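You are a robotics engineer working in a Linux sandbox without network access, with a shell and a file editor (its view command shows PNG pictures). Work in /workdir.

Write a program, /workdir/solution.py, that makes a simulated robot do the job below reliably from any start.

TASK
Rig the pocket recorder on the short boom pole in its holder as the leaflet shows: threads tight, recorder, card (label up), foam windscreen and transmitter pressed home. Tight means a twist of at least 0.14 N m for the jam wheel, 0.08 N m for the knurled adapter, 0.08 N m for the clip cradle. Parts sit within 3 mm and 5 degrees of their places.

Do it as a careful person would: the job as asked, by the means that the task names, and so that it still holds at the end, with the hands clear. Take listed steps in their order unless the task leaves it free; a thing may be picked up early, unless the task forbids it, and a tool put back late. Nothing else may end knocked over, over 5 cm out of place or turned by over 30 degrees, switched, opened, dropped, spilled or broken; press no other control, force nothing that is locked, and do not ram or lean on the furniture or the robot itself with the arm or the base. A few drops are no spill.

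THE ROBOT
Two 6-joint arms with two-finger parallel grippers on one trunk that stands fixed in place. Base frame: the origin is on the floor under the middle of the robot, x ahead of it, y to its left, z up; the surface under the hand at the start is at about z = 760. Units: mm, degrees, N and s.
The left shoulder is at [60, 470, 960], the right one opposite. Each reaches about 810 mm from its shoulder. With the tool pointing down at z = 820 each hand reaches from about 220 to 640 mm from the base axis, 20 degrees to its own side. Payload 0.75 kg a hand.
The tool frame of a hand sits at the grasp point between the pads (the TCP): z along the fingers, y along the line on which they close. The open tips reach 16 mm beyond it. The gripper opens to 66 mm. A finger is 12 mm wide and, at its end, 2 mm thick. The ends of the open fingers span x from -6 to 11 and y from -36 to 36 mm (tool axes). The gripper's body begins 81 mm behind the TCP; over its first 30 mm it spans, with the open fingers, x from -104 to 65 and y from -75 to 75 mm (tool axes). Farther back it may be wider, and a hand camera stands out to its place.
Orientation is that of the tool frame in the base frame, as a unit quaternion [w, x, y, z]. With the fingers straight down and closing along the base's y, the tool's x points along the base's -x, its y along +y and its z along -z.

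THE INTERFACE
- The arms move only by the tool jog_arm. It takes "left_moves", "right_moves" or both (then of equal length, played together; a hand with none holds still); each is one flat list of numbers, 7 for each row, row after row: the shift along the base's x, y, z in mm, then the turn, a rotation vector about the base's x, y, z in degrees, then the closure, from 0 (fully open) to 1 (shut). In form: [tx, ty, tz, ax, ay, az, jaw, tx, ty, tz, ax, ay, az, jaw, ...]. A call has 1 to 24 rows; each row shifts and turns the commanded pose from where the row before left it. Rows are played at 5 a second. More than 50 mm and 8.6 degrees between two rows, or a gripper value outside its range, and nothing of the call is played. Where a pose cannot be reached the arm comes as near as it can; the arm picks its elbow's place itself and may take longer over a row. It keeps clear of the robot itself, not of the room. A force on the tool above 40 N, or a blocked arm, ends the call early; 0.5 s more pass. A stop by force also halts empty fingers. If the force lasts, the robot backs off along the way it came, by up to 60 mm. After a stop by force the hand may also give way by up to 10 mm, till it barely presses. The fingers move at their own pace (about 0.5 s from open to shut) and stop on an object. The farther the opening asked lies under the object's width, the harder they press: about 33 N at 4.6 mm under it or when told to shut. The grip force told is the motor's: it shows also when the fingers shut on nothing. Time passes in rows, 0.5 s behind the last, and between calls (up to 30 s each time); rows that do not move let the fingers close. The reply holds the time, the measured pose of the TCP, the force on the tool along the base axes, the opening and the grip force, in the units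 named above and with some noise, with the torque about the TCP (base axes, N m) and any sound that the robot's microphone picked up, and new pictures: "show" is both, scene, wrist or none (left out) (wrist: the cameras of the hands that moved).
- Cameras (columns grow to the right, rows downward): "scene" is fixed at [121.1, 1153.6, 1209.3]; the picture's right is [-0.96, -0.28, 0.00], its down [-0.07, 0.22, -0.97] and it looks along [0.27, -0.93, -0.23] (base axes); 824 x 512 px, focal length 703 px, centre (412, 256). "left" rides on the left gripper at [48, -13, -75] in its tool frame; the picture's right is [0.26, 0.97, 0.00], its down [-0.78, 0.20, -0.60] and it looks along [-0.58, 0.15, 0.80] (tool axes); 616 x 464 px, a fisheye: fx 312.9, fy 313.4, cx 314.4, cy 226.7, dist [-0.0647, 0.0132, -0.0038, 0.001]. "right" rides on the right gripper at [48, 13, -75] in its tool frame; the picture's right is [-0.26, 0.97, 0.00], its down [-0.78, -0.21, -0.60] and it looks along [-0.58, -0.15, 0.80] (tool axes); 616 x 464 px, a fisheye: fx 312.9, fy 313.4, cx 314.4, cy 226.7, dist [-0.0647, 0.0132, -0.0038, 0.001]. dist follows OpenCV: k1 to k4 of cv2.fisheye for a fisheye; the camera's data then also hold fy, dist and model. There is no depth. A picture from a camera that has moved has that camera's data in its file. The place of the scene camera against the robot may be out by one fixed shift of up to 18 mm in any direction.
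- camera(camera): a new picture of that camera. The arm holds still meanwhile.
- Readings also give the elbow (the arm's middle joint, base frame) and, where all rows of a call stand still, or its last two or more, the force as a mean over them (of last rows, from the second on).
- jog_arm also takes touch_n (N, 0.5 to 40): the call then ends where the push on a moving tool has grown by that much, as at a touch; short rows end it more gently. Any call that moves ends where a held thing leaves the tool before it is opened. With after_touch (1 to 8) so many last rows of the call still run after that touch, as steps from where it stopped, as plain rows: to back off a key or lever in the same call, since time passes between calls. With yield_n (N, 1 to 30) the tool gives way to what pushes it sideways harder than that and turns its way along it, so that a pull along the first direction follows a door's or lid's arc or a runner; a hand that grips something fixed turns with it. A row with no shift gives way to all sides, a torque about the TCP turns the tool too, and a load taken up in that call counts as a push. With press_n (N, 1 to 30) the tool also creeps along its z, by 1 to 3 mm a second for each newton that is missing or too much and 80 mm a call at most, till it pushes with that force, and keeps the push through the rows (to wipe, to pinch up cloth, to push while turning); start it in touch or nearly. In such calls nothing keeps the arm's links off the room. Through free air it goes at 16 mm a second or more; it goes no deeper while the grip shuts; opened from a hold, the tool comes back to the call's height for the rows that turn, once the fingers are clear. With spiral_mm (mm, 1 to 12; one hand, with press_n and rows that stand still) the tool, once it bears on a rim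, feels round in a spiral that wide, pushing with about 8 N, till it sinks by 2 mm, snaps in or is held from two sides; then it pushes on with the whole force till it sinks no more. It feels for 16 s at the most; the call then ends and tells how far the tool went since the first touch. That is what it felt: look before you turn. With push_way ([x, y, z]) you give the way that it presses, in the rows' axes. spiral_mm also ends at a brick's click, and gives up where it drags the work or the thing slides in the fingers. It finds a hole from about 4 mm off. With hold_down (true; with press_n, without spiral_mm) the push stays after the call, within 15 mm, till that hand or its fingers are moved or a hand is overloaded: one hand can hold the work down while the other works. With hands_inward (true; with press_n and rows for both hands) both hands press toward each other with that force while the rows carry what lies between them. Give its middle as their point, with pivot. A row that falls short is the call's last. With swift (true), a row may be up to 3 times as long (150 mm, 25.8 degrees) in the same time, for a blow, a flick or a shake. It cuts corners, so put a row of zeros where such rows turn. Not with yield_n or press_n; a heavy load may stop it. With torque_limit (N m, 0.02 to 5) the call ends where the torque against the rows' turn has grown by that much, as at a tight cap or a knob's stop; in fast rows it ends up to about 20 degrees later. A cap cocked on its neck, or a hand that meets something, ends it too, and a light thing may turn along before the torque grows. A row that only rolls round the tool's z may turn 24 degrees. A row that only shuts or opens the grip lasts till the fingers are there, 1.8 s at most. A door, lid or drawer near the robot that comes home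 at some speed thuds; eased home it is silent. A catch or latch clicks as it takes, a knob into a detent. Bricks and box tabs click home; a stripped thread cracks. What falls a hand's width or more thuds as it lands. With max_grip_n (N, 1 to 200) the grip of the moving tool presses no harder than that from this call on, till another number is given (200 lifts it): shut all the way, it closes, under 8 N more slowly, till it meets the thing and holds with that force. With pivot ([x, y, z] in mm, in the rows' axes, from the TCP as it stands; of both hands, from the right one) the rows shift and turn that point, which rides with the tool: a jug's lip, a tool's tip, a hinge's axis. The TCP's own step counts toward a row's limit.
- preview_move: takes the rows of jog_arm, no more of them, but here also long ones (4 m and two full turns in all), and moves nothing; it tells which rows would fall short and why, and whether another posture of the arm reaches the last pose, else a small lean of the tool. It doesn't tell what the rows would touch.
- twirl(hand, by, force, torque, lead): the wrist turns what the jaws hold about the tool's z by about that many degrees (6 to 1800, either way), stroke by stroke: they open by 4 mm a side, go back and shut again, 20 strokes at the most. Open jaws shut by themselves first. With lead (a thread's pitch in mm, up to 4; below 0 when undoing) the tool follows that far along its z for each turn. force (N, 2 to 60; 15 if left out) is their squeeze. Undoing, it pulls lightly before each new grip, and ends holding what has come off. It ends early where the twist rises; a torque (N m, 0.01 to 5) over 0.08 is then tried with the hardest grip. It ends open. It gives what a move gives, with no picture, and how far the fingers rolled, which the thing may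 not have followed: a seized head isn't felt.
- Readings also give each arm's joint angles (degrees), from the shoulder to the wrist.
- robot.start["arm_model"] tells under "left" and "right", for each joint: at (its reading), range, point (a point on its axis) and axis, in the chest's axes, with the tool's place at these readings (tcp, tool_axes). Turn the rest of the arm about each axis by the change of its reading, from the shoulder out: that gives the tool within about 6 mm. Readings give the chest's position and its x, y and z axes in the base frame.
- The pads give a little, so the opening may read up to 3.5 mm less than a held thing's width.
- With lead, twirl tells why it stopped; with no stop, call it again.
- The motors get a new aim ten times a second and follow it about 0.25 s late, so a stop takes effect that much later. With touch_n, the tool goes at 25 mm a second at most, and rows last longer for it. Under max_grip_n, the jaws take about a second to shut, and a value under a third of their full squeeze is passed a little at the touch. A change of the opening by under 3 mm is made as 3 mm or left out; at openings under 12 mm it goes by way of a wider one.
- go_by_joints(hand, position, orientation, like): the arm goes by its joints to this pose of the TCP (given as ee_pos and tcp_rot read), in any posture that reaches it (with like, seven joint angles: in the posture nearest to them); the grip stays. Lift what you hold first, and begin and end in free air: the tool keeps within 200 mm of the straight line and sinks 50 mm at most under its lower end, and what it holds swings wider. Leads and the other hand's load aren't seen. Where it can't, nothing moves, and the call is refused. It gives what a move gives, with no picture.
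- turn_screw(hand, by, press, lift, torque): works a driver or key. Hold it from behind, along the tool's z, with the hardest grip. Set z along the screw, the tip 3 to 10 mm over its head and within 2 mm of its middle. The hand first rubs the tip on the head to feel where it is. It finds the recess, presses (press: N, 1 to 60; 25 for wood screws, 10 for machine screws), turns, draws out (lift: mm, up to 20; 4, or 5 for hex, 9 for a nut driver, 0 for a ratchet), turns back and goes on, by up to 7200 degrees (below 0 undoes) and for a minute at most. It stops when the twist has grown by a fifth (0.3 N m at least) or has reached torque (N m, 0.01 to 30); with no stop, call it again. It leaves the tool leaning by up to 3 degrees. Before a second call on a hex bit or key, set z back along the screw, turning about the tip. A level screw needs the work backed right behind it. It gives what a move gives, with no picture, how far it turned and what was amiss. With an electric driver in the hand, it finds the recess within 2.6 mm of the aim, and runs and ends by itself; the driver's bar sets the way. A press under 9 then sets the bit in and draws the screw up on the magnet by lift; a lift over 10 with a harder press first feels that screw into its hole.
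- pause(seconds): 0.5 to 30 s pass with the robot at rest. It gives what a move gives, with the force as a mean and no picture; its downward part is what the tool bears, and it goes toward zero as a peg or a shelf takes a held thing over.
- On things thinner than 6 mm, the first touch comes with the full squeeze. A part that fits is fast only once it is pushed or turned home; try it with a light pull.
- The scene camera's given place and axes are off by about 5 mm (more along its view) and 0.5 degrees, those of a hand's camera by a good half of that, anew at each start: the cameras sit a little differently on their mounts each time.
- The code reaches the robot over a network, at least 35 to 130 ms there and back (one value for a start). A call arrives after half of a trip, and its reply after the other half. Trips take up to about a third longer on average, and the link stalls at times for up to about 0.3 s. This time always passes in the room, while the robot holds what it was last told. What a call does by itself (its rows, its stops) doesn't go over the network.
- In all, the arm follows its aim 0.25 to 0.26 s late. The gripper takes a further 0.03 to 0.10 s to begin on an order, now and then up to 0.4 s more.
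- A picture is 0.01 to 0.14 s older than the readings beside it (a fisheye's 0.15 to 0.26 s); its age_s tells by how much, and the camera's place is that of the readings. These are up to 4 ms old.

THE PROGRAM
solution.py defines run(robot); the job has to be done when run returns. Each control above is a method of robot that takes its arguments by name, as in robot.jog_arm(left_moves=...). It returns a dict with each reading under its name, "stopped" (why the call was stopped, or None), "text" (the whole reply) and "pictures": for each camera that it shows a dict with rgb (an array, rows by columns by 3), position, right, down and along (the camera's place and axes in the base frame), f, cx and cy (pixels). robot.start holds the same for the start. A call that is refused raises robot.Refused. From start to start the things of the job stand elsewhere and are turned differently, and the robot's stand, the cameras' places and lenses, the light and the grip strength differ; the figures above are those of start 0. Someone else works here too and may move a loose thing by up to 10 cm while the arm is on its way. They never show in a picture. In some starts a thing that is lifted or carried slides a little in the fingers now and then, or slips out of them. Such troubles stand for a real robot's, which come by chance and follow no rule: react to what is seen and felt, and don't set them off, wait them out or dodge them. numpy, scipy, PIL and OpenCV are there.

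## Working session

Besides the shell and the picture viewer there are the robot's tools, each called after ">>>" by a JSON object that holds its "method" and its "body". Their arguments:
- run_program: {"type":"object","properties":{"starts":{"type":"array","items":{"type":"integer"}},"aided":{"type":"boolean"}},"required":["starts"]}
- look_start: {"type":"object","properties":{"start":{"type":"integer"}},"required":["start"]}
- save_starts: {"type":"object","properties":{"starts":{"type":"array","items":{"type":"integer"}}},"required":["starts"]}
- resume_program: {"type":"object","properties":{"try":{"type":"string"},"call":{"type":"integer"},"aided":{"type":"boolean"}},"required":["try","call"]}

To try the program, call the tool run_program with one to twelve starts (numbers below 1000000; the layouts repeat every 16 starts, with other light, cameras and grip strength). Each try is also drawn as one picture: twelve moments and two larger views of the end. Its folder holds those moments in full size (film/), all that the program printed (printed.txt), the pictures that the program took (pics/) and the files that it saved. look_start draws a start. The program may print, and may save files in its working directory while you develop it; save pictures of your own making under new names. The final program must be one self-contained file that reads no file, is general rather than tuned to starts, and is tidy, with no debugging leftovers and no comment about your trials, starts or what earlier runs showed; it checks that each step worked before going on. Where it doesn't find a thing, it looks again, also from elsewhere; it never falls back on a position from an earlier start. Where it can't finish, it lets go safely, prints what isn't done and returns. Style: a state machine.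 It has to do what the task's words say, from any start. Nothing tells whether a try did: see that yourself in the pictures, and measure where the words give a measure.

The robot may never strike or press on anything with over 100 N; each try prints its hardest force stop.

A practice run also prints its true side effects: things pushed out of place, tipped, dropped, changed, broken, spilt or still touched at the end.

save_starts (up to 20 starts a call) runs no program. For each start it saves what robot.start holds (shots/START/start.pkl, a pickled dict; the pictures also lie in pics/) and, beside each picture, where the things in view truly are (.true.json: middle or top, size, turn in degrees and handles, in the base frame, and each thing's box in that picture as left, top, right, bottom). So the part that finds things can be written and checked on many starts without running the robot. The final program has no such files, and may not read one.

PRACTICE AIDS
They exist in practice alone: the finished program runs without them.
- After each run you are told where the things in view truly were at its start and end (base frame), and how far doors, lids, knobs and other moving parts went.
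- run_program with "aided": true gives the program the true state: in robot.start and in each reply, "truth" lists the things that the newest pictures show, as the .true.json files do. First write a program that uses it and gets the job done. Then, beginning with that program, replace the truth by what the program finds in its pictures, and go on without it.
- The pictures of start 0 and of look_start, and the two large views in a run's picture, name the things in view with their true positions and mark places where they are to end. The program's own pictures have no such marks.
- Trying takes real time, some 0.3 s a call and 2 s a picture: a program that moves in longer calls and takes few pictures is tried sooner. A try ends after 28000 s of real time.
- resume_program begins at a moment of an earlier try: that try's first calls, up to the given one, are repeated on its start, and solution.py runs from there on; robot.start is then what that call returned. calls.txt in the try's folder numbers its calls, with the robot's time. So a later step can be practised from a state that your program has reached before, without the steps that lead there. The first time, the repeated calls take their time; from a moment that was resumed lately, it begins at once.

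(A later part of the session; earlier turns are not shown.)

```bash
cd /workdir; cat src/50* src/55*
```

```text
# ----------------------------------------------------------------------------------------------------------------------
# What the arms must keep clear of
# ----------------------------------------------------------------------------------------------------------------------
BOUNDS = {"wheel": [((-24, 24), (-10, 10), (0, 9.5)), ((-10, 10), (-24, 24), (0, 9.5)), ((-19, 19), (-19, 19), (0, 9.5))],
          "adapter": [((-9, 9), (-9, 9), (0, 24))],
          "cradle": [((-29.5, 29.5), (-50, -16), (16, 39)), ((-26, 26), (-16, 15), (0, 20)),
                     ((-20, 20), (15, 46), (16, 20))],
          "recorder": [((-26, 26), (-55, 55), (0, 31)), ((-21, 21), (55, 82), (3, 27))],
          "card": [((-12, 12), (-1, 1), (0, 32))],
          "foam": [((-29, 29), (-21, 21), (0, 47))],
          "transmitter": [((-10, 10), (-8, 8), (14, 54)), ((-2, 2), (-2, 2), (0, 14))],
          "holder": [((-55, 55), (-54, 310), (0, 8.5)), ((-17, 17), (-14, 120), (0, 59)), ((-22, 22), (120, 376), (0, 62))],
          "stud": [((-8.5, 8.5), (-8.5, 8.5), (50, STUD_SHOULDER)), ((-5, 5), (-5, 5), (50, STUD_TOP))]}


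def boxes_at(frame, spans):
    """Boxes as (frame of the middle, half sizes)."""
    return [(frame @ pose(np.mean(span, axis=1)), np.ptp(span, axis=1) / 2.0) for span in spans]


def surroundings(board):
    """Table, the things behind the board with the leaning leaflet, and the robot's own stand."""
    return (boxes_at(np.eye(4), [((-2000, 2000), (-2000, 2000), (-200, 0)), ((142, 900), (-2000, 2000), (0, 108))])
            + boxes_at(pose((150, 0, 0), about(1, 18)), [((0, 400), (30, 600), (0, 290))])
            + boxes_at(pose(-board), [((-300, 190), (-700, 700), (0, 790)), ((-60, 170), (-580, -360), (0, 900)),
                                      ((-60, 170), (360, 580), (0, 900))]))


def hand_balls(gap):
    """Balls (x, y, z, radius) in the tool frame that enclose fingers, body and cameras."""
    half = gap / 2
    fingers = [(0.3, half + 1, 14.5, 1.2), (7.7, half + 1, 14.5, 1.2), (-1, half + 3, 7, 2.7), (8, half + 3, 7, 2.7),
               (-2, half + 5, -1, 4.2), (8, half + 5, -1, 4.2), (-5, half + 8, -14, 6.5), (9, half + 8, -14, 6.5),
               (-10, half + 13, -32, 10), (10, half + 13, -32, 10), (-16, half + 17, -56, 13), (17, half + 16, -52, 13),
               (0, 58, -98, 22), (0, 25, -98, 24), (48, 12, -86, 19)]
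    body = [(45, 0, -112, 24), (-82, 0, -104, 25), (-85, 0, -130, 30), (-45, 0, -115, 30), (0, 0, -140, 42),
            (0, 0, -200, 45)]
    return np.array(fingers + [(x, -y, z, r) for x, y, z, r in fingers] + body)


def load_balls(name, seat):
    """Small balls along the edges of a held part, in the tool frame."""
    points = np.vstack([corners(*((low, (low + high) / 2, high) for low, high in span)) for span in BOUNDS[name]])
    return np.c_[apply(seat, points), np.zeros(len(points))]


def clearance(points, radii, boxes):
    """Least gap between sets of balls (... x n x 3) and boxes."""
    least = np.full(points.shape[:-2], 1e3)
    for frame, half in boxes:
        beyond = np.abs((points - frame[:3, 3]) @ frame[:3, :3]) - half
        gap = norm(np.maximum(beyond, 0.0)) + np.minimum(beyond.max(axis=-1), 0.0) - radii
        least = np.minimum(least, gap.min(axis=-1))
    return least


def room_for(frames, balls, boxes):
    return clearance(apply(frames, balls[:, :3]), balls[:, 3], boxes)
# ----------------------------------------------------------------------------------------------------------------------
# One arm with its gripper and camera
# ----------------------------------------------------------------------------------------------------------------------
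OPEN = 66.0


def sag(q):
    """How far the command must lie from a posture to hold it against gravity."""
    upper, fore, _ = gravity_levers(q)
    none = np.zeros_like(upper)
    return np.stack([none, -0.95 * upper - 0.58 * fore, -0.55 * fore, none, none, none], axis=-1)


def row_between(first, second):
    return np.r_[second[:3, 3] - first[:3, 3], turn_of(second[:3, :3] @ first[:3, :3].T)]


def tolerances(way, across, along, angle):
    """The matrix that scales an error (shift and turn) by what may be missed across a way, along it and in angle."""
    metric = np.eye(6) / angle
    metric[:3, :3] = np.outer(way, way) / along + (np.eye(3) - np.outer(way, way)) / across
    return metric


class Hand:
    """Friction gives each joint a dead band round its command; every move takes that band up ahead of the joint."""
    PLAY = np.array([0.25, 0.65, 0.52, 0.23, 0.12, 0.28])
    STIFFNESS = np.array([1.2, 3.0, 4.5, 1.8, 1.6, 1.0])
    JUMPINESS = 0.2

    def __init__(self, robot, side, board):
        self.robot, self.side = robot, side
        self.kinematics = Kinematics(robot.start["arm_model"][side], robot.start["chest position"])
        self.calibration = Calibration(self.kinematics, side, board)
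        self.snaps = 0
        self.read(robot.start)
        self.aim = self.q + sag(self.q)
        self.jaw = OPEN
        self.squeeze = 200.0
        self.gain = np.ones(3, np.float32)
        self.load, self.seat = None, np.eye(4)

    def read(self, reply):
        self.time = reply["time"]
        self.angles, self.q = reply[self.side + "_joint angles"], self.kinematics.read(reply, self.side)
        self.gap = reply[self.side + "_finger_gap"]
        self.pinch = reply[self.side + "_finger_force"]
        self.force = np.array(reply[self.side + "_ft_force"])
        self.moment = np.array(reply[self.side + "_moment"])
        self.stopped, self.text = reply.get("stopped"), reply.get("text", "")
        self.snaps += "heard: snap" in self.text

    @property
    def tool(self):
        return self.calibration.tool(self.q)

    @property
    def part(self):
        return self.tool @ self.seat

    @property
    def twist(self):
        """The torque against a clockwise turn about the vertical, with the friction of the last joint."""
        return (self.moment @ self.tool[:3, 2]) / self.tool[2, 2]

    def joints(self, frames):
        """Readings for tool frames near the present posture, with what the latest picture showed."""
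        return self.calibration.joints(inverse(self.calibration.remainder(self.q)) @ frames)

    def send(self, aims, jaws, **options):
        """Play commanded postures, one to a row (more where a row would be too long). True if all were played."""
        steps, last = [], self.aim
        for aim, jaw in zip(aims, jaws):
            row = row_between(*self.kinematics.forward(np.array([last, aim])))
            count = int(max(norm(row[:3]) / 44.0, norm(row[3:]) / 8.0, np.abs(aim - last).max() / 14.0)) + 1
            steps += [(last + (aim - last) * (k + 1) / count, jaw) for k in range(count)]
            last = aim
        for first in range(0, len(steps), 24):
            part = steps[first:first + 24]
            postures = np.array([self.aim] + [aim for aim, _ in part])
            frames = self.kinematics.forward(postures)
            rows = [np.r_[row_between(a, b), np.clip(1.0 - jaw / OPEN, 0.0, 1.0)]
                    for a, b, (_, jaw) in zip(frames, frames[1:], part)]
            try:
                self.read(self.robot.jog_arm(**{self.side + "_moves": [float(x) for x in np.ravel(rows)]}, **options))
            except self.robot.Refused as refusal:
                raise Trouble("a move was refused: %s" % refusal)
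            self.aim, self.jaw = part[-1]
            cut_short = self.stopped or "as far as the arm can" in self.text
            if cut_short:
                self.hold_here()
            if self.load and not self.holds(self.load):
                raise Lost("the %s slipped out of the fingers" % self.load)
            if cut_short:
                return False
        return True

    def hold_here(self):
        """A call that was cut short leaves the command unknown: set it so that the arm stays where it is."""
        self.aim = self.q + sag(self.q)
        frame = self.kinematics.forward(self.aim)
        x, y, z, w = Rotation.from_matrix(frame[:3, :3]).as_quat().tolist()
        try:
            self.robot.go_by_joints(hand=self.side, position=frame[:3, 3].tolist(), orientation=[w, x, y, z],
                                    like=self.angles)
        except self.robot.Refused:
            self.aim = self.q + 0.5 * sag(self.q)

    def holds(self, name):
        """Whether the opening of the shut fingers is that for a part."""
        least = {"card": 0.4, "foam": 22.0}.get(name, WIDTHS[name] - 6.0)
        return least < self.gap < WIDTHS[name] + 3.5

    def strain(self, point, forces):
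        """How far the command must run ahead of the joints for a point of the tool to push with these forces."""
        slope = jacobian(lambda q: apply(self.calibration.tool(q), point), self.q)[1]
        return np.degrees(np.asarray(forces, float) @ slope / 1000.0) / self.STIFFNESS

    def follow(self, path, jaw=None, free=True, rest=0, strain=0.0, **options):
        """Pass through postures, one to a row. In `free` air the outcome corrects what is known of the command."""
        jaw = self.jaw if jaw is None else jaw
        path = np.vstack([self.q, path])
        strain = np.broadcast_to(strain, path[1:].shape)
        ways, anchor, way = [], self.q, np.zeros(6)
        for q in path[1:]:
            moving = np.abs(q - anchor) > 0.1
            way, anchor = np.where(moving, np.sign(q - anchor), way), np.where(moving, q, anchor)
            ways.append(way)
        aims = list(path[1:] + sag(path[1:]) + np.array(ways) * self.PLAY + strain)
        aims = [self.q + sag(self.q) + 0.7 * ways[0] * self.PLAY + strain[0]] + aims + aims[-1:] * rest
        done = self.send(aims, [jaw] * len(aims), **options)
        if done and free:
            offset = self.aim - self.q - sag(self.q)
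            went = way * (self.q - path[0]) > 0.15
            lash = np.where(went | (np.ptp(path, axis=0) > 2.0), way * self.PLAY, np.clip(offset, -self.PLAY, self.PLAY))
            self.aim = self.aim + 0.7 * (lash - offset)
        return done

    def line(self, goal, step=10.0, angle=4.0):
        """Postures along the straight way of the tool to a frame."""
        start = self.tool
        change = step_to(start, goal)
        count = int(max(norm(change[:3]) / step, norm(change[3:]) / angle)) + 1
        return self.joints(np.array([nudged(start, change * (k + 1) / count) for k in range(count)]))

    def slide(self, goal, step=10.0, **options):
        path = self.line(goal, step)
        if self.kinematics.slack(path).min() < -8.0:
            raise Trouble("out of reach")
        return self.follow(path, **options)

    def miss(self, goal, point):
        return small_steps(self.tool @ pose(point), goal @ pose(point))

    def steering(self, point, metric, errors):
        """Joint steps that undo errors of a point of the tool. The large joints jerk, so few of them are used."""
        here = self.tool @ pose(point)
        slope = metric @ jacobian(lambda q: small_steps(here, self.calibration.tool(q) @ pose(point)), self.q)[1]
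        errors, choices = np.atleast_2d(errors) @ metric, []
        for used in corners((0, 1), (0, 1), (0, 1)):
            part = slope * np.r_[used, 1, 1, 1]
            steps = errors @ part @ np.linalg.inv(part.T @ part + 0.05 * np.eye(6))
            jerks = (norm(part.T[:3]) ** 2).sum() * self.JUMPINESS ** 2 / 2
            choices.append((np.mean(norm(errors - steps @ part.T) ** 2) + jerks, steps))
        return min(choices, key=lambda choice: choice[0])[1]

    def settle(self, goal, point=np.zeros(3), way=EZ, across=0.8, along=1.5, angle=1.5, tries=6):
        """Bring a point of the tool to its place within the tolerances across and along a way."""
        metric = tolerances(way, across, along, angle)
        for _ in range(tries):
            error = self.miss(goal, point)
            if norm(metric @ error) < 1.2:
                return True
            if not self.follow(self.q + self.steering(point, metric, error), rest=1):
                return False
        return norm(metric @ self.miss(goal, point)) < 2.0

    def plunge(self, goal, point, way, circles=(), force=0.0):
        """Press a point of the tool along a way toward its place, then rub round it in circles of these radii."""
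        error = self.miss(goal, point)
        side = unit(np.cross(way, EX if abs(way[0]) < 0.8 else EY))
        rubs = [np.r_[radius * turn(way * angle) @ side, 0, 0, 0] for radius in circles for angle in range(0, 360, 45)]
        errors = np.array([0.5 * error, error] + [error + rub for rub in rubs] + [error] * bool(rubs))
        return self.follow(self.q + self.steering(point, tolerances(way, 0.4, 1.5, 2.0), errors), free=False, rest=1,
                           strain=self.strain(point, force * way))

    def push(self, goal, point, way, force, lead=1.5):
        """Push a point of the tool along the line that leads to its place, with about that force."""
        ahead = self.miss(goal, point)[:3] @ way
        target = self.joints(shifted(goal, (lead - ahead) * way))
        self.follow([target], free=False, rest=2, strain=self.strain(point, force * way))
        return self.miss(goal, point)[:3] @ way

    def relax(self):
        """Stop pushing on whatever the tool touches."""
        self.follow([self.q], free=False)

    def wait(self, rows=1, **options):
        return self.send([self.aim] * rows, [self.jaw] * rows, **options)

    def grip(self, jaw, squeeze=200.0):
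        """Work the fingers and wait until they stand."""
        self.jaw = jaw
        options = {} if squeeze == self.squeeze else {"max_grip_n": squeeze}
        self.squeeze = squeeze
        for _ in range(4):
            before = self.gap
            self.wait(2, **options)
            pressing = jaw < self.gap and self.pinch > 0.7 * min(squeeze, 22.0)
            if pressing or abs(self.gap - jaw) < 1.5 or abs(self.gap - before) < 0.4:
                break

    def look(self, cells=0):
        """A picture with the camera's true pose: from the grid where it shows, else from the joints."""
        self.wait(2)
        picture = Picture(self.robot.camera(camera=self.side)["pictures"][self.side])
        picture.frame = self.tool @ self.calibration.mount
        picture.fingers = picture.hidden = paint(picture, finger_pieces(self.gap), self.tool, 14 if cells else 3)
        if self.load:
            picture.hidden = picture.hidden | paint(picture, SHAPES[self.load], self.tool @ self.seat, 8)
        green = is_green(picture.soft) & (picture.hidden == 0)
        if green.sum() > 8000:
            self.gain = (BOARD_GREEN / np.median(picture.soft[green], axis=0)).astype(np.float32)
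        grid = GridFit(picture, picture.frame)
        if grid.solve(cells):
            doubt = 1.0 + 2.0 * (len(self.calibration.sightings) < 6)
            away = small_steps(picture.frame, grid.frame)
            if cells or (norm(away[:3]) < 5.0 * doubt and norm(away[3:]) < 1.5 * doubt):
                self.calibration.add_sighting(self.q, grid.frame, grid.information)
                picture.frame, picture.located = self.tool @ self.calibration.mount, True
                if grid.support > 400:
                    picture.frame = grid.frame
        picture.soft = picture.soft * self.gain
        picture.hidden = picture.fingers
        picture.tool = picture.frame @ inverse(self.calibration.mount)
        return picture

    def find_fingers(self, picture):
        """Learn from the edges of the open fingers how the camera sits on the tool."""
        masked, picture.hidden = picture.hidden, np.zeros_like(picture.hidden)
        camera = inverse(self.calibration.mount)
        fingers = [Piece(apply(camera, piece.points), "dark") for piece in finger_pieces(self.gap)[:2]]
        fit = Fit([picture], fingers, picture.frame, loose(4.0, 0.5), (24, 16, 10, 6, 4, 3, 2, 2))
        picture.hidden = masked
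        if fit.quality > 0.3:
            mount = inverse(fit.frame @ camera) @ picture.frame
            axes = np.kron(np.eye(2), mount[:3, :3])
            self.calibration.add_seat(mount, axes @ np.linalg.inv(fit.spread) @ axes.T)
        return fit
```

```bash
cd /workdir; cat src/60*
```

```text
# ----------------------------------------------------------------------------------------------------------------------
# Moving about over the board, and looking at it
# ----------------------------------------------------------------------------------------------------------------------
SIGHT = unit([-0.25, 0.0, 0.97])


def tool_turns(azimuth, lean, spin):
    """Tool orientations that point down, leaned toward an azimuth; without spin the camera is on the near side."""
    return about(2, azimuth) @ about(1, 180.0 - np.asarray(lean, float)) @ about(2, spin)


def spaced(waypoints, kinematics, step):
    """Postures along straight joint moves, no more than `step` mm apart at the tool."""
    path = []
    for first, second in zip(waypoints, waypoints[1:]):
        probe = kinematics.forward(first + np.linspace(0, 1, 9)[:, None] * (second - first))
        moves = small_steps(probe[:-1], probe[1:])
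        length = 8 * max(norm(moves[:, :3]).max(), 5.6 * norm(moves[:, 3:]).max(), 0.45 * np.abs(second - first).max())
        count = int(length / step) + 1
        path += list(first + np.arange(1, count + 1)[:, None] / count * (second - first))


class Bench:
    """The board with what is known to lie on it, and the two hands. One hand works while the other is parked."""

    def __init__(self, robot):
        self.board = find_board(robot.start)
        self.hands = {side: Hand(robot, side, self.board) for side in ("right", "left")}
        self.parts = {}
        self.fixtures = boxes_at(np.eye(4), [((-150, 150), (-450, 450), (0, 40)), ((20, 150), (-80, 420), (0, 105))])
        self.random = np.random.default_rng(0)
        self.out = {"right", "left"}

    def boxes(self, *without):
        boxes = surroundings(self.board) + self.fixtures
        for name, frame in self.parts.items():
            if name not in without:
                boxes = boxes + boxes_at(frame, BOUNDS[name])
        return boxes

    def balls(self, hand, jaw=None):
        balls = hand_balls(max(hand.gap, jaw or 0.0))
        return np.vstack([balls, load_balls(hand.load, hand.seat)]) if hand.load else balls

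    def route(self, hand, goal, jaw=None):
        """Waypoints to a posture: straight if there is room, else the shortest detour overhead that is found."""
        calibration, balls, boxes = hand.calibration, self.balls(hand, jaw), self.boxes()
        ends = calibration.modelled(np.array([hand.q, goal]), calibration.terms)
        tight = room_for(ends, balls, boxes)

        def spare(waypoints):
            frames = calibration.modelled(spaced(waypoints, hand.kinematics, 12.0), calibration.terms)
            away = norm(frames[:, None, :3, 3] - ends[:, :3, 3])
            return (room_for(frames, balls, boxes) - np.minimum(28.0, (0.8 * tight - 1.0 + 0.2 * away).min(axis=1))).min()

        def lifted(index, height):
            shift = height * np.r_[self.random.normal((-0.3, 0.0), 0.35), 1.0]
            q = calibration.joints(shifted(ends[index], shift))
            return np.clip(q, *(hand.kinematics.limits + (5.0, -5.0)).T)

        options = [[hand.q, goal]]
        for height in np.repeat((25.0, 50.0, 80.0, 120.0, 170.0), 4):
            first, second = lifted(0, height), lifted(1, height)
            options += [[hand.q, first, goal], [hand.q, second, goal], [hand.q, first, second, goal]]
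        best = (-1e3, None)
        for waypoints in options:
            if len(waypoints) > 2 and (np.ptp(np.array(waypoints)[:, 3::2], axis=0)
                                       > np.abs(goal - hand.q)[3::2] + 90.0).any():
                continue
            if len(waypoints) == 2 or hand.kinematics.slack(np.array(waypoints[1:-1])).min() > -5.0:
                best = max(best, (spare(waypoints), waypoints), key=lambda option: option[0])
                if best[0] >= 0.0:
                    break
        if best[0] < -8.0:
            raise Trouble("no free way")
        return best[1]

    def travel(self, hand, goal, jaw=None):
        """Go to a posture through free air, with the other hand out of the way."""
        for side in self.out - {hand.side}:
            self.park(self.hands[side])
        self.out = {hand.side}
        self.go(hand, goal, jaw)

    def go(self, hand, goal, jaw=None):
        path = spaced(self.route(hand, goal, jaw), hand.kinematics, 40.0)
        before = np.vstack([hand.q, path])[-2]
        if not hand.follow(np.vstack([path[:-1], before + np.array([[0.6], [0.9], [1.0]]) * (goal - before)]), jaw):
            raise Trouble("the %s arm was stopped: %s" % (hand.side, hand.stopped))

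    def park(self, hand):
        outward = 1.0 if hand.side == "left" else -1.0
        self.go(hand, hand.kinematics.backward(pose((330.0, 560.0 * outward, 1030.0), tool_turns(0.0, 0.0, 0.0))))

    def viewpoint(self, hand, target, distance, elevation=60.0, unlike=(), toward=None, without=()):
        """A posture that shows a point between the fingers, seen from about that elevation or along `toward`."""
        count = 1500
        turns = tool_turns(self.random.uniform(-180, 180, count), 85.0 * np.sqrt(self.random.uniform(0, 1, count)),
                           self.random.uniform(-180, 180, count))
        sights = turns @ SIGHT
        eyes = target - distance * sights
        frames = pose(eyes - turns @ hand.calibration.mount[:3, 3], turns)
        q = hand.calibration.joints(frames)
        if toward is None:
            cost = np.abs(np.degrees(np.arcsin(-sights[:, 2])) - elevation)
        else:
            cost = np.degrees(np.arccos(np.clip(sights @ unit(toward), -1.0, 1.0)))
        cost = cost + 0.08 * np.abs(q - hand.q).max(axis=1) + 0.04 * np.abs(q[:, 3::2]).max(axis=1)
        for eye in unlike:
            cost += np.maximum(0.0, 40.0 - np.degrees(np.arccos(np.clip(sights @ unit(target - eye), -1.0, 1.0))))
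        good = np.flatnonzero((hand.kinematics.slack(q) > 4.0) & (q[:, 4] > 20.0))
        good = good[room_for(frames[good], self.balls(hand), self.boxes()) > 22.0]
        if not len(good):
            return None, 1e3
        lines = target - sights[good, None] * np.linspace(15.0, distance, 20)[:, None]
        cost[good] += 60.0 * (clearance(lines, 0.0, self.boxes(*without)) < 2.0)
        best = good[np.argmin(cost[good])]
        return q[best], cost[best]

    def view(self, target, distance, hand=None, cells=0, **wishes):
        """A picture of a point, by the given hand or else by the one that is better placed."""
        for _ in range(3):
            choices = []
            for other in [hand] if hand else self.hands.values():
                q, cost = self.viewpoint(other, np.asarray(target, float), distance, **wishes)
                choices.append((cost + 15.0 * (other.side not in self.out), other, q))
            _, chosen, q = min(choices, key=lambda choice: choice[0])
            if q is None:
                distance *= 1.2
                continue
            try:
                self.travel(chosen, q)
                return chosen.look(cells)
            except Lost:
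                raise
            except Trouble as trouble:
                print("on the way to a view: %s" % trouble)
        raise Trouble("no place to look from")

    def anchor(self, hand):
        """Tie an arm to the board with a picture of the board's corner on its side."""
        end = 1.0 if hand.side == "left" else -1.0
        for x, y, distance in ((-60, 340, 270), (-90, 360, 240), (0, 330, 300), (-100, 300, 270), (40, 360, 250)):
            picture = self.view((x, y * end, 0.0), distance, hand, cells=4, elevation=80.0)
            if picture.located:
                hand.find_fingers(picture)
                return picture
        raise Trouble("the board's grid was not recognised")

    def survey(self):
        """Pictures of the whole board from both hands."""
        pictures = []
        for side, end in (("left", 1.0), ("right", -1.0)):
            hand = self.hands[side]
            if not hand.calibration.sightings:
                pictures.append(self.anchor(hand))
            middle = np.clip(-self.board[1], -100.0, 100.0)
            for x, share in ((30, 0.0), (-50, 0.25), (0, 0.5), (-50, 0.75), (10, 1.0)):
                y = 370.0 * end + share * (middle - 370.0 * end)
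                pictures.append(self.view((x, y, 0.0), 260.0, hand, elevation=68.0,
                                          unlike=[picture.frame[:3, 3] for picture in pictures[-1:]]))
                if pictures[-1].located and len(hand.calibration.seats) < 4:
                    hand.find_fingers(pictures[-1])
        return [picture for picture in pictures if picture.located]

    def covers(self, *without):
        return [(SHAPES[name], frame) for name, frame in self.parts.items() if name not in without]

    def take_stock(self):
        """Find the holder, the parts and the wooden blocks."""
        pictures = self.survey()
        holder = find_holder(pictures)
        note('holder', holder.frame[:3, 3], round(holder.quality, 2), len(pictures))
        if holder.quality < 0.2:
            raise Trouble("the pole's holder was not found")
        self.parts = {"holder": holder.frame, "stud": flat(*holder.frame[:2, 3], 0.0, 0.0)}
        for name in ("wheel", "transmitter", "cradle", "recorder", "foam", "adapter", "card"):
            fit = search(name, pictures, self.covers())
            note('stock', name, fit and (fit.frame[:3, 3], round(fit.merit, 2)))
            if fit and fit.merit > 0.3:
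                self.parts[name] = fit.frame
        self.fixtures = find_blocks(pictures, self.covers())

    def views(self, target, distance, count=2, earlier=(), **wishes):
        """Pictures of a point from different sides."""
        pictures = list(earlier)
        for _ in range(count):
            pictures.append(self.view(target, distance, unlike=[picture.frame[:3, 3] for picture in pictures], **wishes))
        return pictures

    def find(self, name):
        """Look for a loose part: where it was last, then round that place, then all over the board."""
        def found(pictures, near=None, radius=1e3):
            fit = search(name, pictures, self.covers(name), near, radius)
            note('find', name, radius, fit and (fit.frame[:3, 3], round(yaw_of(fit.frame)), round(tilt_of(fit.frame)), round(fit.merit, 2)))
            if fit and fit.merit > 0.3:
                self.parts[name] = squared_up(name, fit.frame)
            return fit and fit.merit > 0.3

        for _ in range(3):
            if name in self.parts:
                spot = apply(self.parts[name], middle_of(name))
                pictures = self.views(spot, 175.0, without=(name,))
                if found(pictures, spot, 35.0):
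                    return self.find_front(name)
                if found(self.views(spot, 290.0, 3, pictures, elevation=70.0, without=(name,)), spot, 200.0):
                    continue
                del self.parts[name]
            found(self.survey())
        raise Trouble("the %s was not found" % name)

    def find_front(self, name):
        """The outlines of foam and card do not tell where the mouth and the label are: look at one side for them."""
        if name not in FRONTS:
            return
        spot, facing = FRONTS[name]
        for _ in range(4):
            frame = self.parts[name]
            picture = self.view(apply(frame, spot), 150.0, toward=-frame[:3, :3] @ facing - 0.8 * EZ, without=(name,))
            fit = Fit([picture], SHAPES[name][:1], frame, lying_spread(frame, 1.5, 3.0), covers=self.covers(name))
            if shows_front(name, picture, fit.frame):
                return
            self.parts[name] = swung(frame, apply(frame, middle_of(name)), 180.0 * frame[:3, :3] @ np.cross(facing, EX))
        raise Trouble("the front of the %s was not seen" % name)
```

```bash
cd /workdir; cat src/70*
```

```text
# ----------------------------------------------------------------------------------------------------------------------
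# Taking parts, and setting them down where another grip is needed
# ----------------------------------------------------------------------------------------------------------------------
PAD, TIP = 4.0, 15.5
SQUEEZES = {"foam": 15.0}


def pinches(point, turns, bite):
    """Tool frames with the pads at a point and the finger tips `bite` mm beyond it."""
    pad = np.stack(np.broadcast_arrays(PAD, 0.0, TIP - np.asarray(bite, float)), axis=-1)
    return pose(point - (turns @ pad[..., None])[..., 0], turns)


def ring_grips(turns, low, high):
    """Grips round an upright cylinder between two heights, with the finger tips just over the lower one."""
    upright, sideways = np.abs(turns[..., 2, 2]), np.abs(turns[..., 2, 0])
    height = np.minimum(high - 2.0, low + 1.2 + 5.0 * upright + 5.0 * sideways)
    bite = np.maximum((height - low - 1.2 - 5.0 * sideways) / upright, 1.5)
    return pinches(np.multiply.outer(height, EZ), turns, bite)


def grips(name):
    """The ways to hold a part, as tool frames in the part's axes, and how much each is worse than the best."""
    def family(azimuths, leans):
        azimuth, lean, spin = corners(azimuths, leans, (0.0, 180.0)).T
        return tool_turns(azimuth, lean, spin), np.abs(lean)

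    if name == "wheel":
        turns, lean = family(np.arange(0, 360, 15), np.arange(0, 50, 8))
        return ring_grips(turns, 0.0, WHEEL_HEIGHT), lean / 45.0
    if name == "adapter":
        turns, lean = map(np.concatenate, zip(family(np.arange(0, 360, 30), (0, 10, 20, 30, 40)),
                                              family((-90, 90), np.r_[44:60:3, 60:140:10])))
        return pinches(9.0 * EZ, turns, 6.0), np.maximum(lean / 60.0, (lean - 45.0) / 8.0)
    if name == "cradle":
        turns, lean = family((90, -90), np.arange(0, 62, 4))
        return pinches((0.0, -22.0, 27.0), turns, 5.0), lean / 45.0
    if name == "recorder":
        turns, lean = family((90, -90), np.arange(0, 56, 4))
        return pinches((0.0, 8.0, 16.0), turns, 8.0), lean / 45.0
    if name == "card":
        turns, lean = family((0, 180), np.arange(0, 50, 4))
        return pinches((0.0, 0.0, 28.0), turns, 3.0), lean / 40.0
    turns, lean = family((-90, 90), np.arange(36, 140, 4))
    if name == "foam":
        return pinches((0.0, 0.0, 27.0), turns, 7.0), np.abs(lean - 75.0) / 60.0
    return pinches((0.0, 0.0, 36.0), turns, 3.0), np.abs(lean - 70.0) / 60.0


def jaw_for(name):
    return min(OPEN, WIDTHS[name] + 16.0)


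class Handler(Bench):
    def __init__(self, robot):
        super().__init__(robot)
        self.holds, self.slides = {}, dict.fromkeys(WIDTHS, 0)

    def ease(self, hand, tools, jaw, boxes):
        """How comfortably a hand passes through rows of tool frames (... x steps x 4 x 4): -inf if it cannot."""
        q = hand.calibration.joints(tools)
        slack = hand.kinematics.slack(q).min(axis=-1)
        good = (slack > 3.0) & (np.abs(np.diff(q, axis=-2)).max(axis=(-1, -2)) < 60.0)
        ease = np.full(slack.shape, -np.inf)
        if good.any():
            balls = hand_balls(jaw)
            balls[:, 3] += np.clip((TIP - balls[:, 2] - 10.0) / 12.0, 0.0, 6.0)
            room = room_for(tools[good], balls, boxes[1:]).min(axis=-1) - 1.5
            floor = room_for(tools[good], balls, boxes[:1]).min(axis=-1)
            elbow, wrist = q[good][..., 2].min(axis=-1) - hand.kinematics.crank, q[good][..., 4].min(axis=-1)
            ease[good] = np.where((room > 0.0) & (floor > 0.0), np.minimum(slack[good] / 12.0, 1.5) + np.minimum(room / 6.0, 1.0)
                                  + np.minimum(wrist / 40.0, 0.7) - np.maximum(0.0, 45.0 - elbow) / 15.0, -np.inf)
        return ease

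    def ease_of_taking(self, hand, name, frames, tools):
        """The same for taking a part from places (or leaving it there) by each of several grips."""
        at = frames[..., None, :, :] @ tools
        steps = np.stack([at @ pose((0.0, 0.0, -50.0)), at, shifted(at, (0.0, 0.0, 35.0))], axis=-3)
        ease = self.ease(hand, steps, jaw_for(name), self.boxes(name))
        return np.where(np.abs(at[..., 2, 1]) < 0.1, ease - (1.0 + at[..., 2, 2]), -np.inf)

    def free_places(self, name, count):
        """Frames in which a part could rest on the open board."""
        reach = norm(solid_points(name) - middle_of(name)).max()
        places = self.random.uniform(-1.0, 1.0, (3000, 2)) * (BOARD_HALF - 0.7 * reach - 10.0)
        room = clearance(np.c_[places, np.full(len(places), 6.0)][:, None], 0.0, self.boxes(name)[1:])
        places = places[room > reach + 14.0][:count]
        ups = [up for up in UPS[name][:1 + (name == "adapter")]]
        return np.array([resting(name, ups[index % len(ups)], place, self.random.uniform(-180.0, 180.0))
                         for index, place in enumerate(places)])

    def plan(self, name, ways, without=()):
        """How to get a part along one of several ways (frames x steps): (hand, grip, way, None) if one grip will do,
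        else (hand, grip, None, place) to set it down first."""
        tools, cost = grips(name)
        boxes = self.boxes(name, *without)
        at_goal, taking, best = {}, {}, (-np.inf, None)
        for side, hand in self.hands.items():
            at_goal[side] = self.ease(hand, ways[None] @ tools[:, None, None], WIDTHS[name] + 8.0, boxes) - cost[:, None]
            taking[side] = self.ease_of_taking(hand, name, self.parts[name], tools)
            total = at_goal[side] + taking[side][:, None]
            grip, way = np.unravel_index(total.argmax(), total.shape)
            if total[grip, way] > best[0]:
                best = (total[grip, way], (hand, tools[grip], ways[way], None))
        if best[0] > 3.5:
            return best[1]
        places = self.free_places(name, 260)
        onward, central = np.full(len(places), -np.inf), np.zeros(len(places))
        for side, hand in self.hands.items():
            useful = np.argsort(-at_goal[side].max(axis=1))[:min(60, np.isfinite(at_goal[side].max(axis=1)).sum())]
            if len(useful):
                ease = self.ease_of_taking(hand, name, places, tools[useful]) + at_goal[side].max(axis=1)[useful]
                onward = np.maximum(onward, ease.max(axis=1))
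        if np.isfinite(onward).any():
            central = -0.01 * norm(places[:, :3, 3] - places[onward.argmax(), :3, 3])
        for side, hand in self.hands.items():
            useful = np.argsort(-taking[side])[:min(60, np.isfinite(taking[side]).sum())]
            if len(useful):
                ease = self.ease_of_taking(hand, name, places, tools[useful]) + taking[side][useful]
                total = np.where(np.isfinite(onward), onward - 1.8, central - 20.0)[:, None] + 0.25 * (ease - 6.0)
                place, grip = np.unravel_index(total.argmax(), total.shape)
                if total[place, grip] > best[0]:
                    best = (total[place, grip], (hand, tools[useful[grip]], None, places[place]))
        if best[1] is None:
            raise Trouble("no grip reaches the " + name)
        return best[1]

    def refit(self, name, pictures, shift=3.0, yaw=6.0):
        """Correct the place of a lying part from new pictures. False if it is not there."""
        guess = self.parts[name]
        fit = Fit(pictures, SHAPES[name], guess, lying_spread(guess, shift, yaw), (14, 10, 7, 5, 3, 2, 2), self.covers(name))
        note('refit', name, step_to(guess, fit.frame), round(fit.quality, 2), round(fit.seen, 2))
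        if fit.quality < 0.35 or fit.seen < 0.3:
            return False
        self.parts[name] = squared_up(name, fit.frame)
        return True

    def inspect(self, hand, carried=False):
        """Look how the load sits in the fingers; a large change is believed only if it fits clearly better.
        A load that has been `carried` may have slid far."""
        def fit_from(seat, shift, angle, reaches):
            return Fit([picture], pieces, picture.tool @ seat,
                       loose_in_world(seat, (shift, 0.5, shift), (angle / 3.5, angle, angle / 3.5)), reaches)

        def support(seat):
            edges = Edges(picture, pieces, picture.tool @ seat, 8)
            return edges.strength.sum() / (edges.count + 30.0) if edges.count else 0.0

        def better(fit, seats, margin):
            other = max((fit_from(seat, 3.0, 6.0, (14, 9, 6, 4, 3, 2, 2)) for seat in seats), key=lambda fit: fit.quality)
            note('   tight/wide', round(fit.quality, 2), round(other.quality, 2), round(other.seen, 2), step_to(fit.frame, other.frame))
            return other if other.quality > fit.quality + margin and other.seen > 0.5 * fit.seen else fit

        picture, name, before, pad = hand.look(), hand.load, hand.seat, np.array([PAD, 0.0, 10.0])
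        pieces = held_pieces(name, hand.gap, unit(apply(inverse(before), hand.calibration.mount[:3, 3]) - middle_of(name)))
        fit = fit_from(before, 1.0, 2.2, (5, 3, 2, 2))
        fit = better(fit, [shifted(before, shift) for shift in 4.0 * np.array([0 * EX, EX, -EX, EZ, -EZ])], 0.07)
        if carried and fit.quality < 0.55:
            seats = [shifted(swung(before, pad, angle * EY), (x, 0.0, z))
                     for x, z, angle in corners(np.arange(-12, 13, 4), np.arange(-8, 17, 4), np.arange(-60, 61, 12))]
            fit = better(fit, sorted(seats, key=support)[-12:], 0.12 + 0.04 * self.slides[name])
        note('inspect', name, step_to(before, inverse(picture.tool) @ fit.frame), round(fit.quality, 2), round(fit.seen, 2), hand.gap, off_truth(self, name, fit.frame))
        if fit.quality > 0.25:
            hand.seat = inverse(picture.tool) @ fit.frame
        slide = hand.seat @ self.holds[name][1]
        if carried and name != "card" and (norm(apply(slide, pad) - pad) > 6.0 or norm(turn_of(slide[:3, :3])) > 12.0):
            self.slides[name] += 1
            raise Slid("the %s has slid in the fingers" % name)
        return picture

    def take(self, hand, name, grip):
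        """Close the fingers on a part where a last picture shows it."""
        self.travel(hand, hand.calibration.joints(self.parts[name] @ grip @ pose((0.0, 0.0, -50.0))), OPEN)
        if not self.refit(name, [hand.look()]):
            raise Trouble("the %s is no longer where it was" % name)
        goal, pad = self.parts[name] @ grip, np.array([PAD, 0.0, TIP - 5.0])
        near = goal @ pose((0.0, 0.0, -22.0))
        hand.slide(near, jaw=jaw_for(name))
        hand.settle(near, pad, goal[:3, 1], across=3.0, along=1.2)
        hand.slide(goal, 5.0)
        hand.settle(goal, pad, EZ, across=1.6, along=1.0)
        note('take', name, hand.miss(goal, pad), hand.force)
        if norm(hand.miss(goal, pad)[:3]) > 5.0:
            raise Trouble("the fingers did not get round the " + name)
        hand.grip(0.0, SQUEEZES.get(name, 200.0))
        if not hand.holds(name):
            raise Trouble("the fingers missed the " + name)
        hand.load, hand.seat = name, inverse(hand.tool) @ self.parts.pop(name)
        hand.seat[1, 3] = inverse(grip)[1, 3]
        self.holds[name] = hand, grip

    def release(self, hand, back=45.0):
        name = hand.load
        hand.relax()
        self.parts[name], hand.load = squared_up(name, hand.tool @ hand.seat), None
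        hand.grip(min(OPEN, WIDTHS[name] + 12.0))
        self.withdraw(hand, back)

    def withdraw(self, hand, back=45.0):
        """Draw the open fingers back along themselves, or as near to that as the wrist allows."""
        tool = hand.tool
        paths = [hand.line(shifted(tool, length * unit(rise * EZ - tool[:3, 2])))
                 for length in (back, 0.6 * back) for rise in (0.0, 0.6, 2.0)]
        slacks = np.array([hand.kinematics.slack(path).min() for path in paths])
        hand.follow(paths[np.argmax(np.minimum(slacks, 0.0))])

    def set_down(self, hand, place):
        self.travel(hand, hand.calibration.joints(shifted(place, (0.0, 0.0, 25.0)) @ inverse(hand.seat)))
        self.inspect(hand)
        hand.slide(shifted(place, (0.0, 0.0, -0.8)) @ inverse(hand.seat), 4.0, free=False)
        self.release(hand)

    def fetch(self, name, ways, without=()):
        """Get a part into a hand that can take it along one of the ways. Gives that hand and way."""
        hand = self.holds[name][0] if name in self.holds else None
        if hand and hand.load == name:
            ease = self.ease(hand, ways @ inverse(hand.seat), WIDTHS[name] + 8.0, self.boxes(name, *without))
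            return hand, ways[ease.argmax()]
        for _ in range(5):
            self.find(name)
            hand, grip, way, place = self.plan(name, ways, without)
            note('plan', name, hand.side, 'grip', grip[:3, 2], grip[:3, 0], 'relay' if way is None else 'direct', None if place is None else (place[:3, 3], round(yaw_of(place)), round(tilt_of(place))))
            self.take(hand, name, grip)
            hand.slide(shifted(hand.tool, (0.0, 0.0, 35.0)), 7.0)
            self.inspect(hand, carried=True)
            if way is not None:
                return hand, way
            self.set_down(hand, place)
        raise Trouble("found no good grip on the " + name)

    def let_go(self, keep):
        """After trouble: set down what is held, unless it is to be kept, and bring the open hand into free air."""
        for side in list(self.out):
            hand = self.hands[side]
            try:
                if hand.load and hand.holds(hand.load):
                    if keep:
                        continue
                    self.put_away(hand)
            except Trouble as trouble:
                print("while setting down: %s" % trouble)
            width = max(hand.gap, WIDTHS.get(hand.load, 0.0))
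            if hand.load:
                self.parts[hand.load], hand.load = resting(hand.load, UPS[hand.load][0], hand.part[:2, 3], 0.0), None
            try:
                hand.relax()
                hand.grip(min(OPEN, width + 12.0))
                self.withdraw(hand)
                hand.grip(OPEN)
            except Trouble as trouble:
                print("while letting go: %s" % trouble)

    def clear_hands(self):
        for side in list(self.out):
            try:
                self.park(self.hands[side])
            except Trouble:
                self.withdraw(self.hands[side], 60.0)

    def put_away(self, hand):
        """Set the load down close by, as near to its resting attitude as the hand can bring it."""
        name, best = hand.load, (-np.inf, None)
        free = self.free_places(name, 300)
        for angle in (0.0, 12.0, -12.0, 25.0, -25.0, 40.0, -40.0):
            places = free @ swung(np.eye(4), middle_of(name), angle * hand.seat[1, :3])
            places[:, 2, 3] -= apply(places, solid_points(name))[..., 2].min(axis=1)
            ease = self.ease_of_taking(hand, name, places, inverse(hand.seat)[None])[:, 0]
            score = ease - 0.004 * norm(places[:, :3, 3] - hand.part[:3, 3]) - abs(angle) / 8.0
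            best = max(best, (score.max(), places[score.argmax()]), key=lambda option: option[0])
        if best[1] is None:
            raise Trouble("no place for the " + name)
        self.set_down(hand, best[1])
```

```bash
cd /workdir; cat src/80*
```

```text
# ----------------------------------------------------------------------------------------------------------------------
# The threads
# ----------------------------------------------------------------------------------------------------------------------
class Thread:
    """Heights of a part's lower face: on the screw's end, where the thread begins, and when it is tight."""

    def __init__(self, rim, home, turns, pitch):
        self.rim, self.home, self.pitch = rim, home, pitch
        self.entry = home + turns * pitch


ADAPTER_HOME = STUD_SHOULDER + WHEEL_HEIGHT
THREADS = {"wheel": Thread(STUD_TOP, STUD_SHOULDER, 4, 1.59),
           "adapter": Thread(STUD_TOP, ADAPTER_HOME, 3, 1.59),
           "cradle": Thread(ADAPTER_HOME + ADAPTER_HEIGHT + 0.3, ADAPTER_HOME + ADAPTER_BODY, 4, 1.27)}
TWISTS = {"wheel": 0.25, "adapter": 0.12}
CRADLE_YAW, FIRST_TURN, STROKE_STEP = 180.0, 60.0, 7.5
CRANK_SPOT, CRANK_BITE, CRANK_FORCE = np.array([35.0, -37.0, CRADLE_FLOOR + 15.0]), 7.0, 14.5


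class Screwer(Handler):
    def __init__(self, robot):
        super().__init__(robot)
        self.to_turn, self.fitted, self.stop_yaw = {}, set(), CRADLE_YAW

    def on_stud(self, height, yaw=0.0, offset=(0.0, 0.0)):
        return flat(*(self.parts["stud"][:2, 3] + offset), height, yaw)

    def fit_near(self, pictures, pieces, frame, spread, covers=()):
        """A fit from the expected place; if that is poor, the best of fits from other places and turns."""
        fit = Fit(pictures, pieces, frame, spread, (14, 10, 7, 5, 3, 2, 2), covers)
        if fit.quality < 0.45:
            guesses = [shifted(frame, shift) for shift in corners(np.arange(-24, 25, 8), np.arange(-24, 25, 8), (0,))]
            guesses += [swung(frame, self.parts["stud"][:3, 3], yaw * EZ) for yaw in range(10, 360, 10)]
            other = max((Fit(pictures, pieces, guess, spread, (14, 10, 7, 5, 3, 2, 2), covers) for guess in guesses),
                        key=lambda other: other.quality)
            if other.quality > fit.quality + 0.1:
                return other
        return fit

    def move_stud(self, place):
        shift = np.r_[place[:2], 0.0] - self.on_stud(0.0)[:3, 3]
        for name in ("holder", "stud", *self.to_turn):
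            self.parts[name] = shifted(self.parts[name], shift)

    def measure_stud(self, below):
        """Find the stud's axis from close by, with the parts that are tight on it."""
        pieces = SHAPES["stud"][1::2] if "adapter" in below else SHAPES["stud"]
        for name in below:
            pieces = pieces + moved(SHAPES[name], pose(THREADS[name].home * EZ))
        pictures = []
        for _ in range(3):
            pictures = self.views(self.on_stud(98.0)[:3, 3], 140.0, 2, pictures, elevation=35.0, without=("stud", *below))
            fit = self.fit_near(pictures, pieces, self.on_stud(0.0), loose((3.0, 3.0, 0.5), (0.1, 0.1, 0.5)))
            note('stud', fit.frame[:3, 3], round(fit.quality, 2))
            if fit.quality > 0.3:
                return self.move_stud(fit.frame[:3, 3])
        raise Trouble("the stud was not seen")

    def start_thread(self, name):
        """Set a part on the screw's end and turn it till a light pull shows that it has caught."""
        thread = THREADS[name]
        self.to_turn.pop(name, None)
        below = list(THREADS)[:list(THREADS).index(name)]
        self.measure_stud(below)
        steps = ((thread.rim + 25.0, 0.0), (thread.rim, 0.0), (thread.entry, FIRST_TURN / 2), (thread.entry, FIRST_TURN))
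        yaws = [CRADLE_YAW] if name == "cradle" else np.arange(0.0, 360.0, 15.0)
        hand, way = self.fetch(name, np.array([[self.on_stud(z, yaw - turned) for z, turned in steps] for yaw in yaws]))

        def at(height, turned=0.0, offset=(0.0, 0.0)):
            return self.on_stud(height, yaw_of(way[0]) - turned, offset) @ inverse(hand.seat)

        first = max(thread.entry, thread.rim - 2.5)
        self.travel(hand, hand.calibration.joints(at(thread.rim + 18.0)))
        for attempt in range(6):
            offset = self.random.normal(0.0, 0.3 * attempt, 2)
            self.inspect(hand, carried=True)
            hand.slide(at(thread.rim + 6.0), 4.0)
            hand.settle(at(thread.rim + 3.5, 0.0, offset), hand.seat[:3, 3], across=0.5, along=1.5)
            sh(hand, 'over')
            for circles in ((), (2.4,), (2.4, 3.6)):
                hand.plunge(at(first - 1.5, 0.0, offset), hand.seat[:3, 3], -EZ, circles)
                self.inspect(hand)
                sh(hand, 'plunged')
                if hand.part[2, 3] < (first + 1.0 if circles else thread.rim - 2.5):
                    break
            offset = hand.part[:2, 3] - self.parts["stud"][:2, 3]
            if hand.part[2, 3] < thread.rim + 0.3 and norm(offset) < 4.0:
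                for _ in range(4 * (first > thread.entry)):
                    hand.push(at(thread.entry, 0.0, offset), hand.seat[:3, 3], -EZ, 1.0, lead=3.0)
                    sh(hand, 'sunk')
                    if hand.part[2, 3] < thread.entry + 1.0:
                        break
                low = max(thread.entry, hand.part[2, 3] - 2.0) - 1.5
                hand.follow(hand.joints(np.array([at(low, turned, offset) for turned in np.linspace(0, FIRST_TURN, 11)])),
                            free=False)
                sh(hand, 'turned')
                low = hand.part[2, 3]
                hand.plunge(shifted(hand.tool, 7.0 * EZ), hand.seat[:3, 3], EZ)
                self.inspect(hand)
                sh(hand, 'pulled')
                if hand.part[2, 3] < min(low + 3.0, thread.entry + 3.5):
                    self.move_stud(self.on_stud(0.0, 0.0, 0.5 * offset)[:3, 3])
                    self.to_turn[name] = 360.0 * (thread.entry - thread.home) / thread.pitch - FIRST_TURN
                    self.release(hand)
                    self.parts[name] = self.on_stud(thread.entry, yaw_of(self.parts[name]))
                    return
            hand.slide(shifted(hand.tool, (thread.rim + 10.0 - hand.part[2, 3]) * EZ), 4.0)
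            hand.slide(at(thread.rim + 12.0))
        raise Trouble("the %s did not catch its thread" % name)

    def measure_height(self, name):
        """Look at a part on the stud from the side, and tell how far it stands over its seat."""
        frame, pictures = self.parts[name], []
        for _ in range(2):
            pictures = self.views(apply(frame, middle_of(name)), 150.0, 2, pictures, elevation=35.0,
                                  without=("stud", *THREADS))
            fit = self.fit_near(pictures, SHAPES[name], frame, loose(3.0, (0.3, 0.3, 8.0)))
            note('height', name, fit.frame[:3, 3], round(yaw_of(fit.frame), 1), round(fit.quality, 2))
            if fit.quality > 0.3:
                self.move_stud(fit.frame[:3, 3])
                self.parts[name] = flat(*fit.frame[:3, 3], yaw_of(fit.frame))
                return fit.frame[2, 3] - THREADS[name].home
        raise Lost("the %s was not seen on the stud" % name)

    def sweep(self, name):
        """The hand and the tool frames of the best clockwise stroke round a part that is down on the stud."""
        azimuths = -STROKE_STEP * np.arange(48 + 20)
        boxes, best = self.boxes(name, "stud"), (-np.inf, None, None)
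        centre = self.on_stud(THREADS[name].home)
        for hand in self.hands.values():
            for lean, spin, _ in corners(np.arange(0, 56, 5), (0, 180), (0,)):
                turns = tool_turns(azimuths, lean, spin)
                tools = centre @ (pinches(4.6 * EZ, turns, 6.5) if name == "wheel" else ring_grips(turns, 1.5, ADAPTER_BODY))
                ease = self.ease(hand, np.stack([tools[:-1], tools[1:]], axis=1), WIDTHS[name] + 13.0, boxes)
                q = hand.calibration.joints(tools)
                ease[np.abs(np.diff(q, axis=0)).max(axis=1) > 20.0] = -np.inf
                for count in (20, 16, 12, 8, 6):
                    worst = np.lib.stride_tricks.sliding_window_view(ease, count).min(axis=1)
                    for first in np.argsort(-worst)[:6]:
                        score = worst[first] + 0.1 * count - lean / 30.0
                        entry = np.array([tools[first] @ pose((0.0, 0.0, -40.0)), tools[first]])
                        if score > best[0] and np.isfinite(self.ease(hand, entry[None], OPEN, boxes)[0]):
                            best = (score, hand, tools[first:first + count + 1])
        if best[1] is None:
            raise Trouble("no hand can turn the " + name)
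        return best[1:]

    def stroke(self, hand, name, tools, friction):
        """Turn the gripped part along a stroke, in short steps where its seat may be near. True once it is tight."""
        index = firm = 0
        while index < len(tools) - 1:
            part = tools[index + 1:index + (7 if self.to_turn[name] > 150.0 and not firm else 2)]
            if not hand.follow(hand.joints(part), free=False) or not hand.holds(name):
                raise Trouble("the fingers lost the " + name)
            index, self.to_turn[name] = index + len(part), self.to_turn[name] - STROKE_STEP * len(part)
            if hand.twist - friction > TWISTS[name]:
                hand.wait(3)
            firm = firm + 1 if hand.twist - friction > TWISTS[name] else 0
            TW.append(hand.twist - friction)
            if firm == (1 if name == "wheel" else 3):
                return True
        return False

    def run_down(self, name):
        """Turn wheel or adapter stroke by stroke, till it stands a twist well over the one asked."""
        thread, pad, wide = THREADS[name], np.array([PAD, 0.0, 10.0]), WIDTHS[name] + 13.0
        self.measure_height(name)
        hand, stroke = self.sweep(name)

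        def tools():
            rise = thread.pitch * max(0.0, self.to_turn[name]) / 360.0
            return shifted(stroke, rise * (1.0 if name == "wheel" else 0.5) * EZ)

        note('sweep', name, hand.side, len(stroke) - 1, 'lean', round(180 - tilt_of(stroke[0])))
        self.travel(hand, hand.calibration.joints(tools()[0] @ pose((0.0, 0.0, -40.0))), wide)
        hand.look()
        hand.slide(tools()[0], 6.0)
        friction = []
        for part in np.array_split(tools()[1:], 6):
            hand.follow(hand.joints(part))
            friction.append(hand.twist)
        note('friction', np.array2string(np.array(friction), precision=2))
        tight = False
        while not tight:
            if self.to_turn[name] < -720.0:
                self.to_turn[name] = 0.0
                raise Trouble("the %s did not come tight" % name)
            hand.follow(hand.joints(tools()[-2::-1]))
            hand.settle(tools()[0], pad, across=1.0, along=1.2)
            hand.grip(0.0, 13.0 if name == "wheel" else 200.0)
            tight = self.stroke(hand, name, tools(), np.median(friction))
            note('stroke', CALLS[0], round(self.to_turn[name]), (100 * np.array(TW)).round().astype(int), hand.gap, TW.clear())
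            hand.relax()
            hand.grip(wide)
        self.parts[name] = self.on_stud(thread.home)
        self.withdraw(hand)
        if self.measure_height(name) > 1.3:
            raise Trouble("the %s is not down on its seat" % name)

    def crank_grip(self, riders):
        """The hand and its orientation with which the shut finger tips best go round the stud."""
        azimuth, lean, spin = corners(np.arange(-90, 91, 15), np.arange(0, 51, 5), (0, 180)).T
        turns = tool_turns(azimuth, lean, spin)
        spots = [apply(self.on_stud(THREADS["cradle"].entry, yaw), CRANK_SPOT) for yaw in range(0, 360, 30)]
        tools = pinches(np.array(spots + [spots[-1] + 30.0 * EZ]), turns[:, None], CRANK_BITE)
        boxes = self.boxes("stud", *THREADS, *riders)
        scores = {side: self.ease(hand, tools, 0.0, boxes) - lean / 20.0 - spin / 900.0 for side, hand in self.hands.items()}
        side = max(scores, key=lambda side: scores[side].max())
        if not np.isfinite(scores[side].max()):
            raise Trouble("no hand can turn the cradle")
        return self.hands[side], turns[scores[side].argmax()]

    def cradle_to_turn(self):
        """The count of what the cradle has still to turn, corrected by how it was last seen."""
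        self.to_turn["cradle"] += wrap(yaw_of(self.parts["cradle"]) - self.stop_yaw - self.to_turn["cradle"])
        return self.to_turn["cradle"]

    def crank(self, riders):
        """Drive the cradle round with the shut finger tips against the outside of a wing, till it stands a firm push."""
        def place(left):
            return self.on_stud(thread.home + thread.pitch * max(0.0, left) / 360.0, self.stop_yaw + left)

        def at(left, shift=np.zeros(3)):
            return pinches(apply(place(left), CRANK_SPOT + shift), rotation, CRANK_BITE)

        thread, tip = THREADS["cradle"], np.array([PAD, 0.0, TIP - CRANK_BITE])
        hand, rotation = self.crank_grip(riders)
        left, outward = self.cradle_to_turn() + 40.0, unit(CRANK_SPOT * (1, 1, 0))
        note('crank', hand.side, 'lean', round(180 - tilt_of(pose(rotation=rotation))), 'left', left)
        self.travel(hand, hand.calibration.joints(at(left, 30.0 * EZ)), 0.0)
        hand.look()
        hand.settle(at(left, 18.0 * EZ), tip, across=1.5)
        hand.slide(at(left), 5.0)
        force, crept, trim = 2.0, 0.0, np.zeros(3)
        while force <= CRANK_FORCE:
            if left < -500.0:
                raise Lost("the cradle did not come tight")
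            ahead = left - np.array([0.5, 1.0]) * (12.0 if force == 2.0 else 2.0)
            push = -force * about(2, self.stop_yaw + ahead + 15.0)[:, :, 0]
            hand.follow(hand.joints(np.array([at(angle, trim) for angle in ahead])), free=False, rest=int(force > 2.0),
                        strain=hand.strain(tip, push))
            spot = apply(inverse(place(left)) @ hand.tool, tip)
            gone = math.degrees(np.angle(complex(*CRANK_SPOT[:2]) / complex(*spot[:2])))
            missed = (norm(CRANK_SPOT[:2]) - norm(spot[:2])) * outward + (CRANK_SPOT[2] - spot[2]) * EZ
            trim = np.clip(0.8 * trim + 0.4 * missed, -3.0, 3.0)
            if force > 2.0 or gone < 3.0 or norm(missed) > 3.5: note('crank', CALLS[0], round(left), round(gone, 1), force, round(missed @ outward, 1), round(missed[2], 1), hand.force)
            left, crept = left - gone, crept + gone
            self.to_turn["cradle"] = min(left, self.to_turn["cradle"])
            if gone > (3.0 if force == 2.0 else 6.0) or crept > 15.0:
                force, crept = 2.0, 0.0
            elif force == 2.0 or gone < 1.5:
                force += 2.5
        hand.relax()
        hand.slide(at(left + 20.0), 4.0)
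        hand.slide(shifted(hand.tool, 30.0 * EZ))
        change = place(self.to_turn["cradle"]) @ inverse(self.parts["cradle"])
        for name in riders:
            self.parts[name] = change @ self.parts[name]

    def tighten_cradle(self):
        """The cradle is tight when it stands the push after all its turns, down on the adapter."""
        self.measure_height("cradle")
        self.crank(("cradle",))
        height, left = self.measure_height("cradle"), self.cradle_to_turn()
        if height > 3.0 or (left > 20.0 and (height > 0.8 or abs(wrap(left)) > 20.0)):
            raise Trouble("the cradle is not at its stop")
        self.stop_yaw, self.to_turn["cradle"] = yaw_of(self.parts["cradle"]), 0.0
        self.parts["cradle"][2, 3] = THREADS["cradle"].home
```

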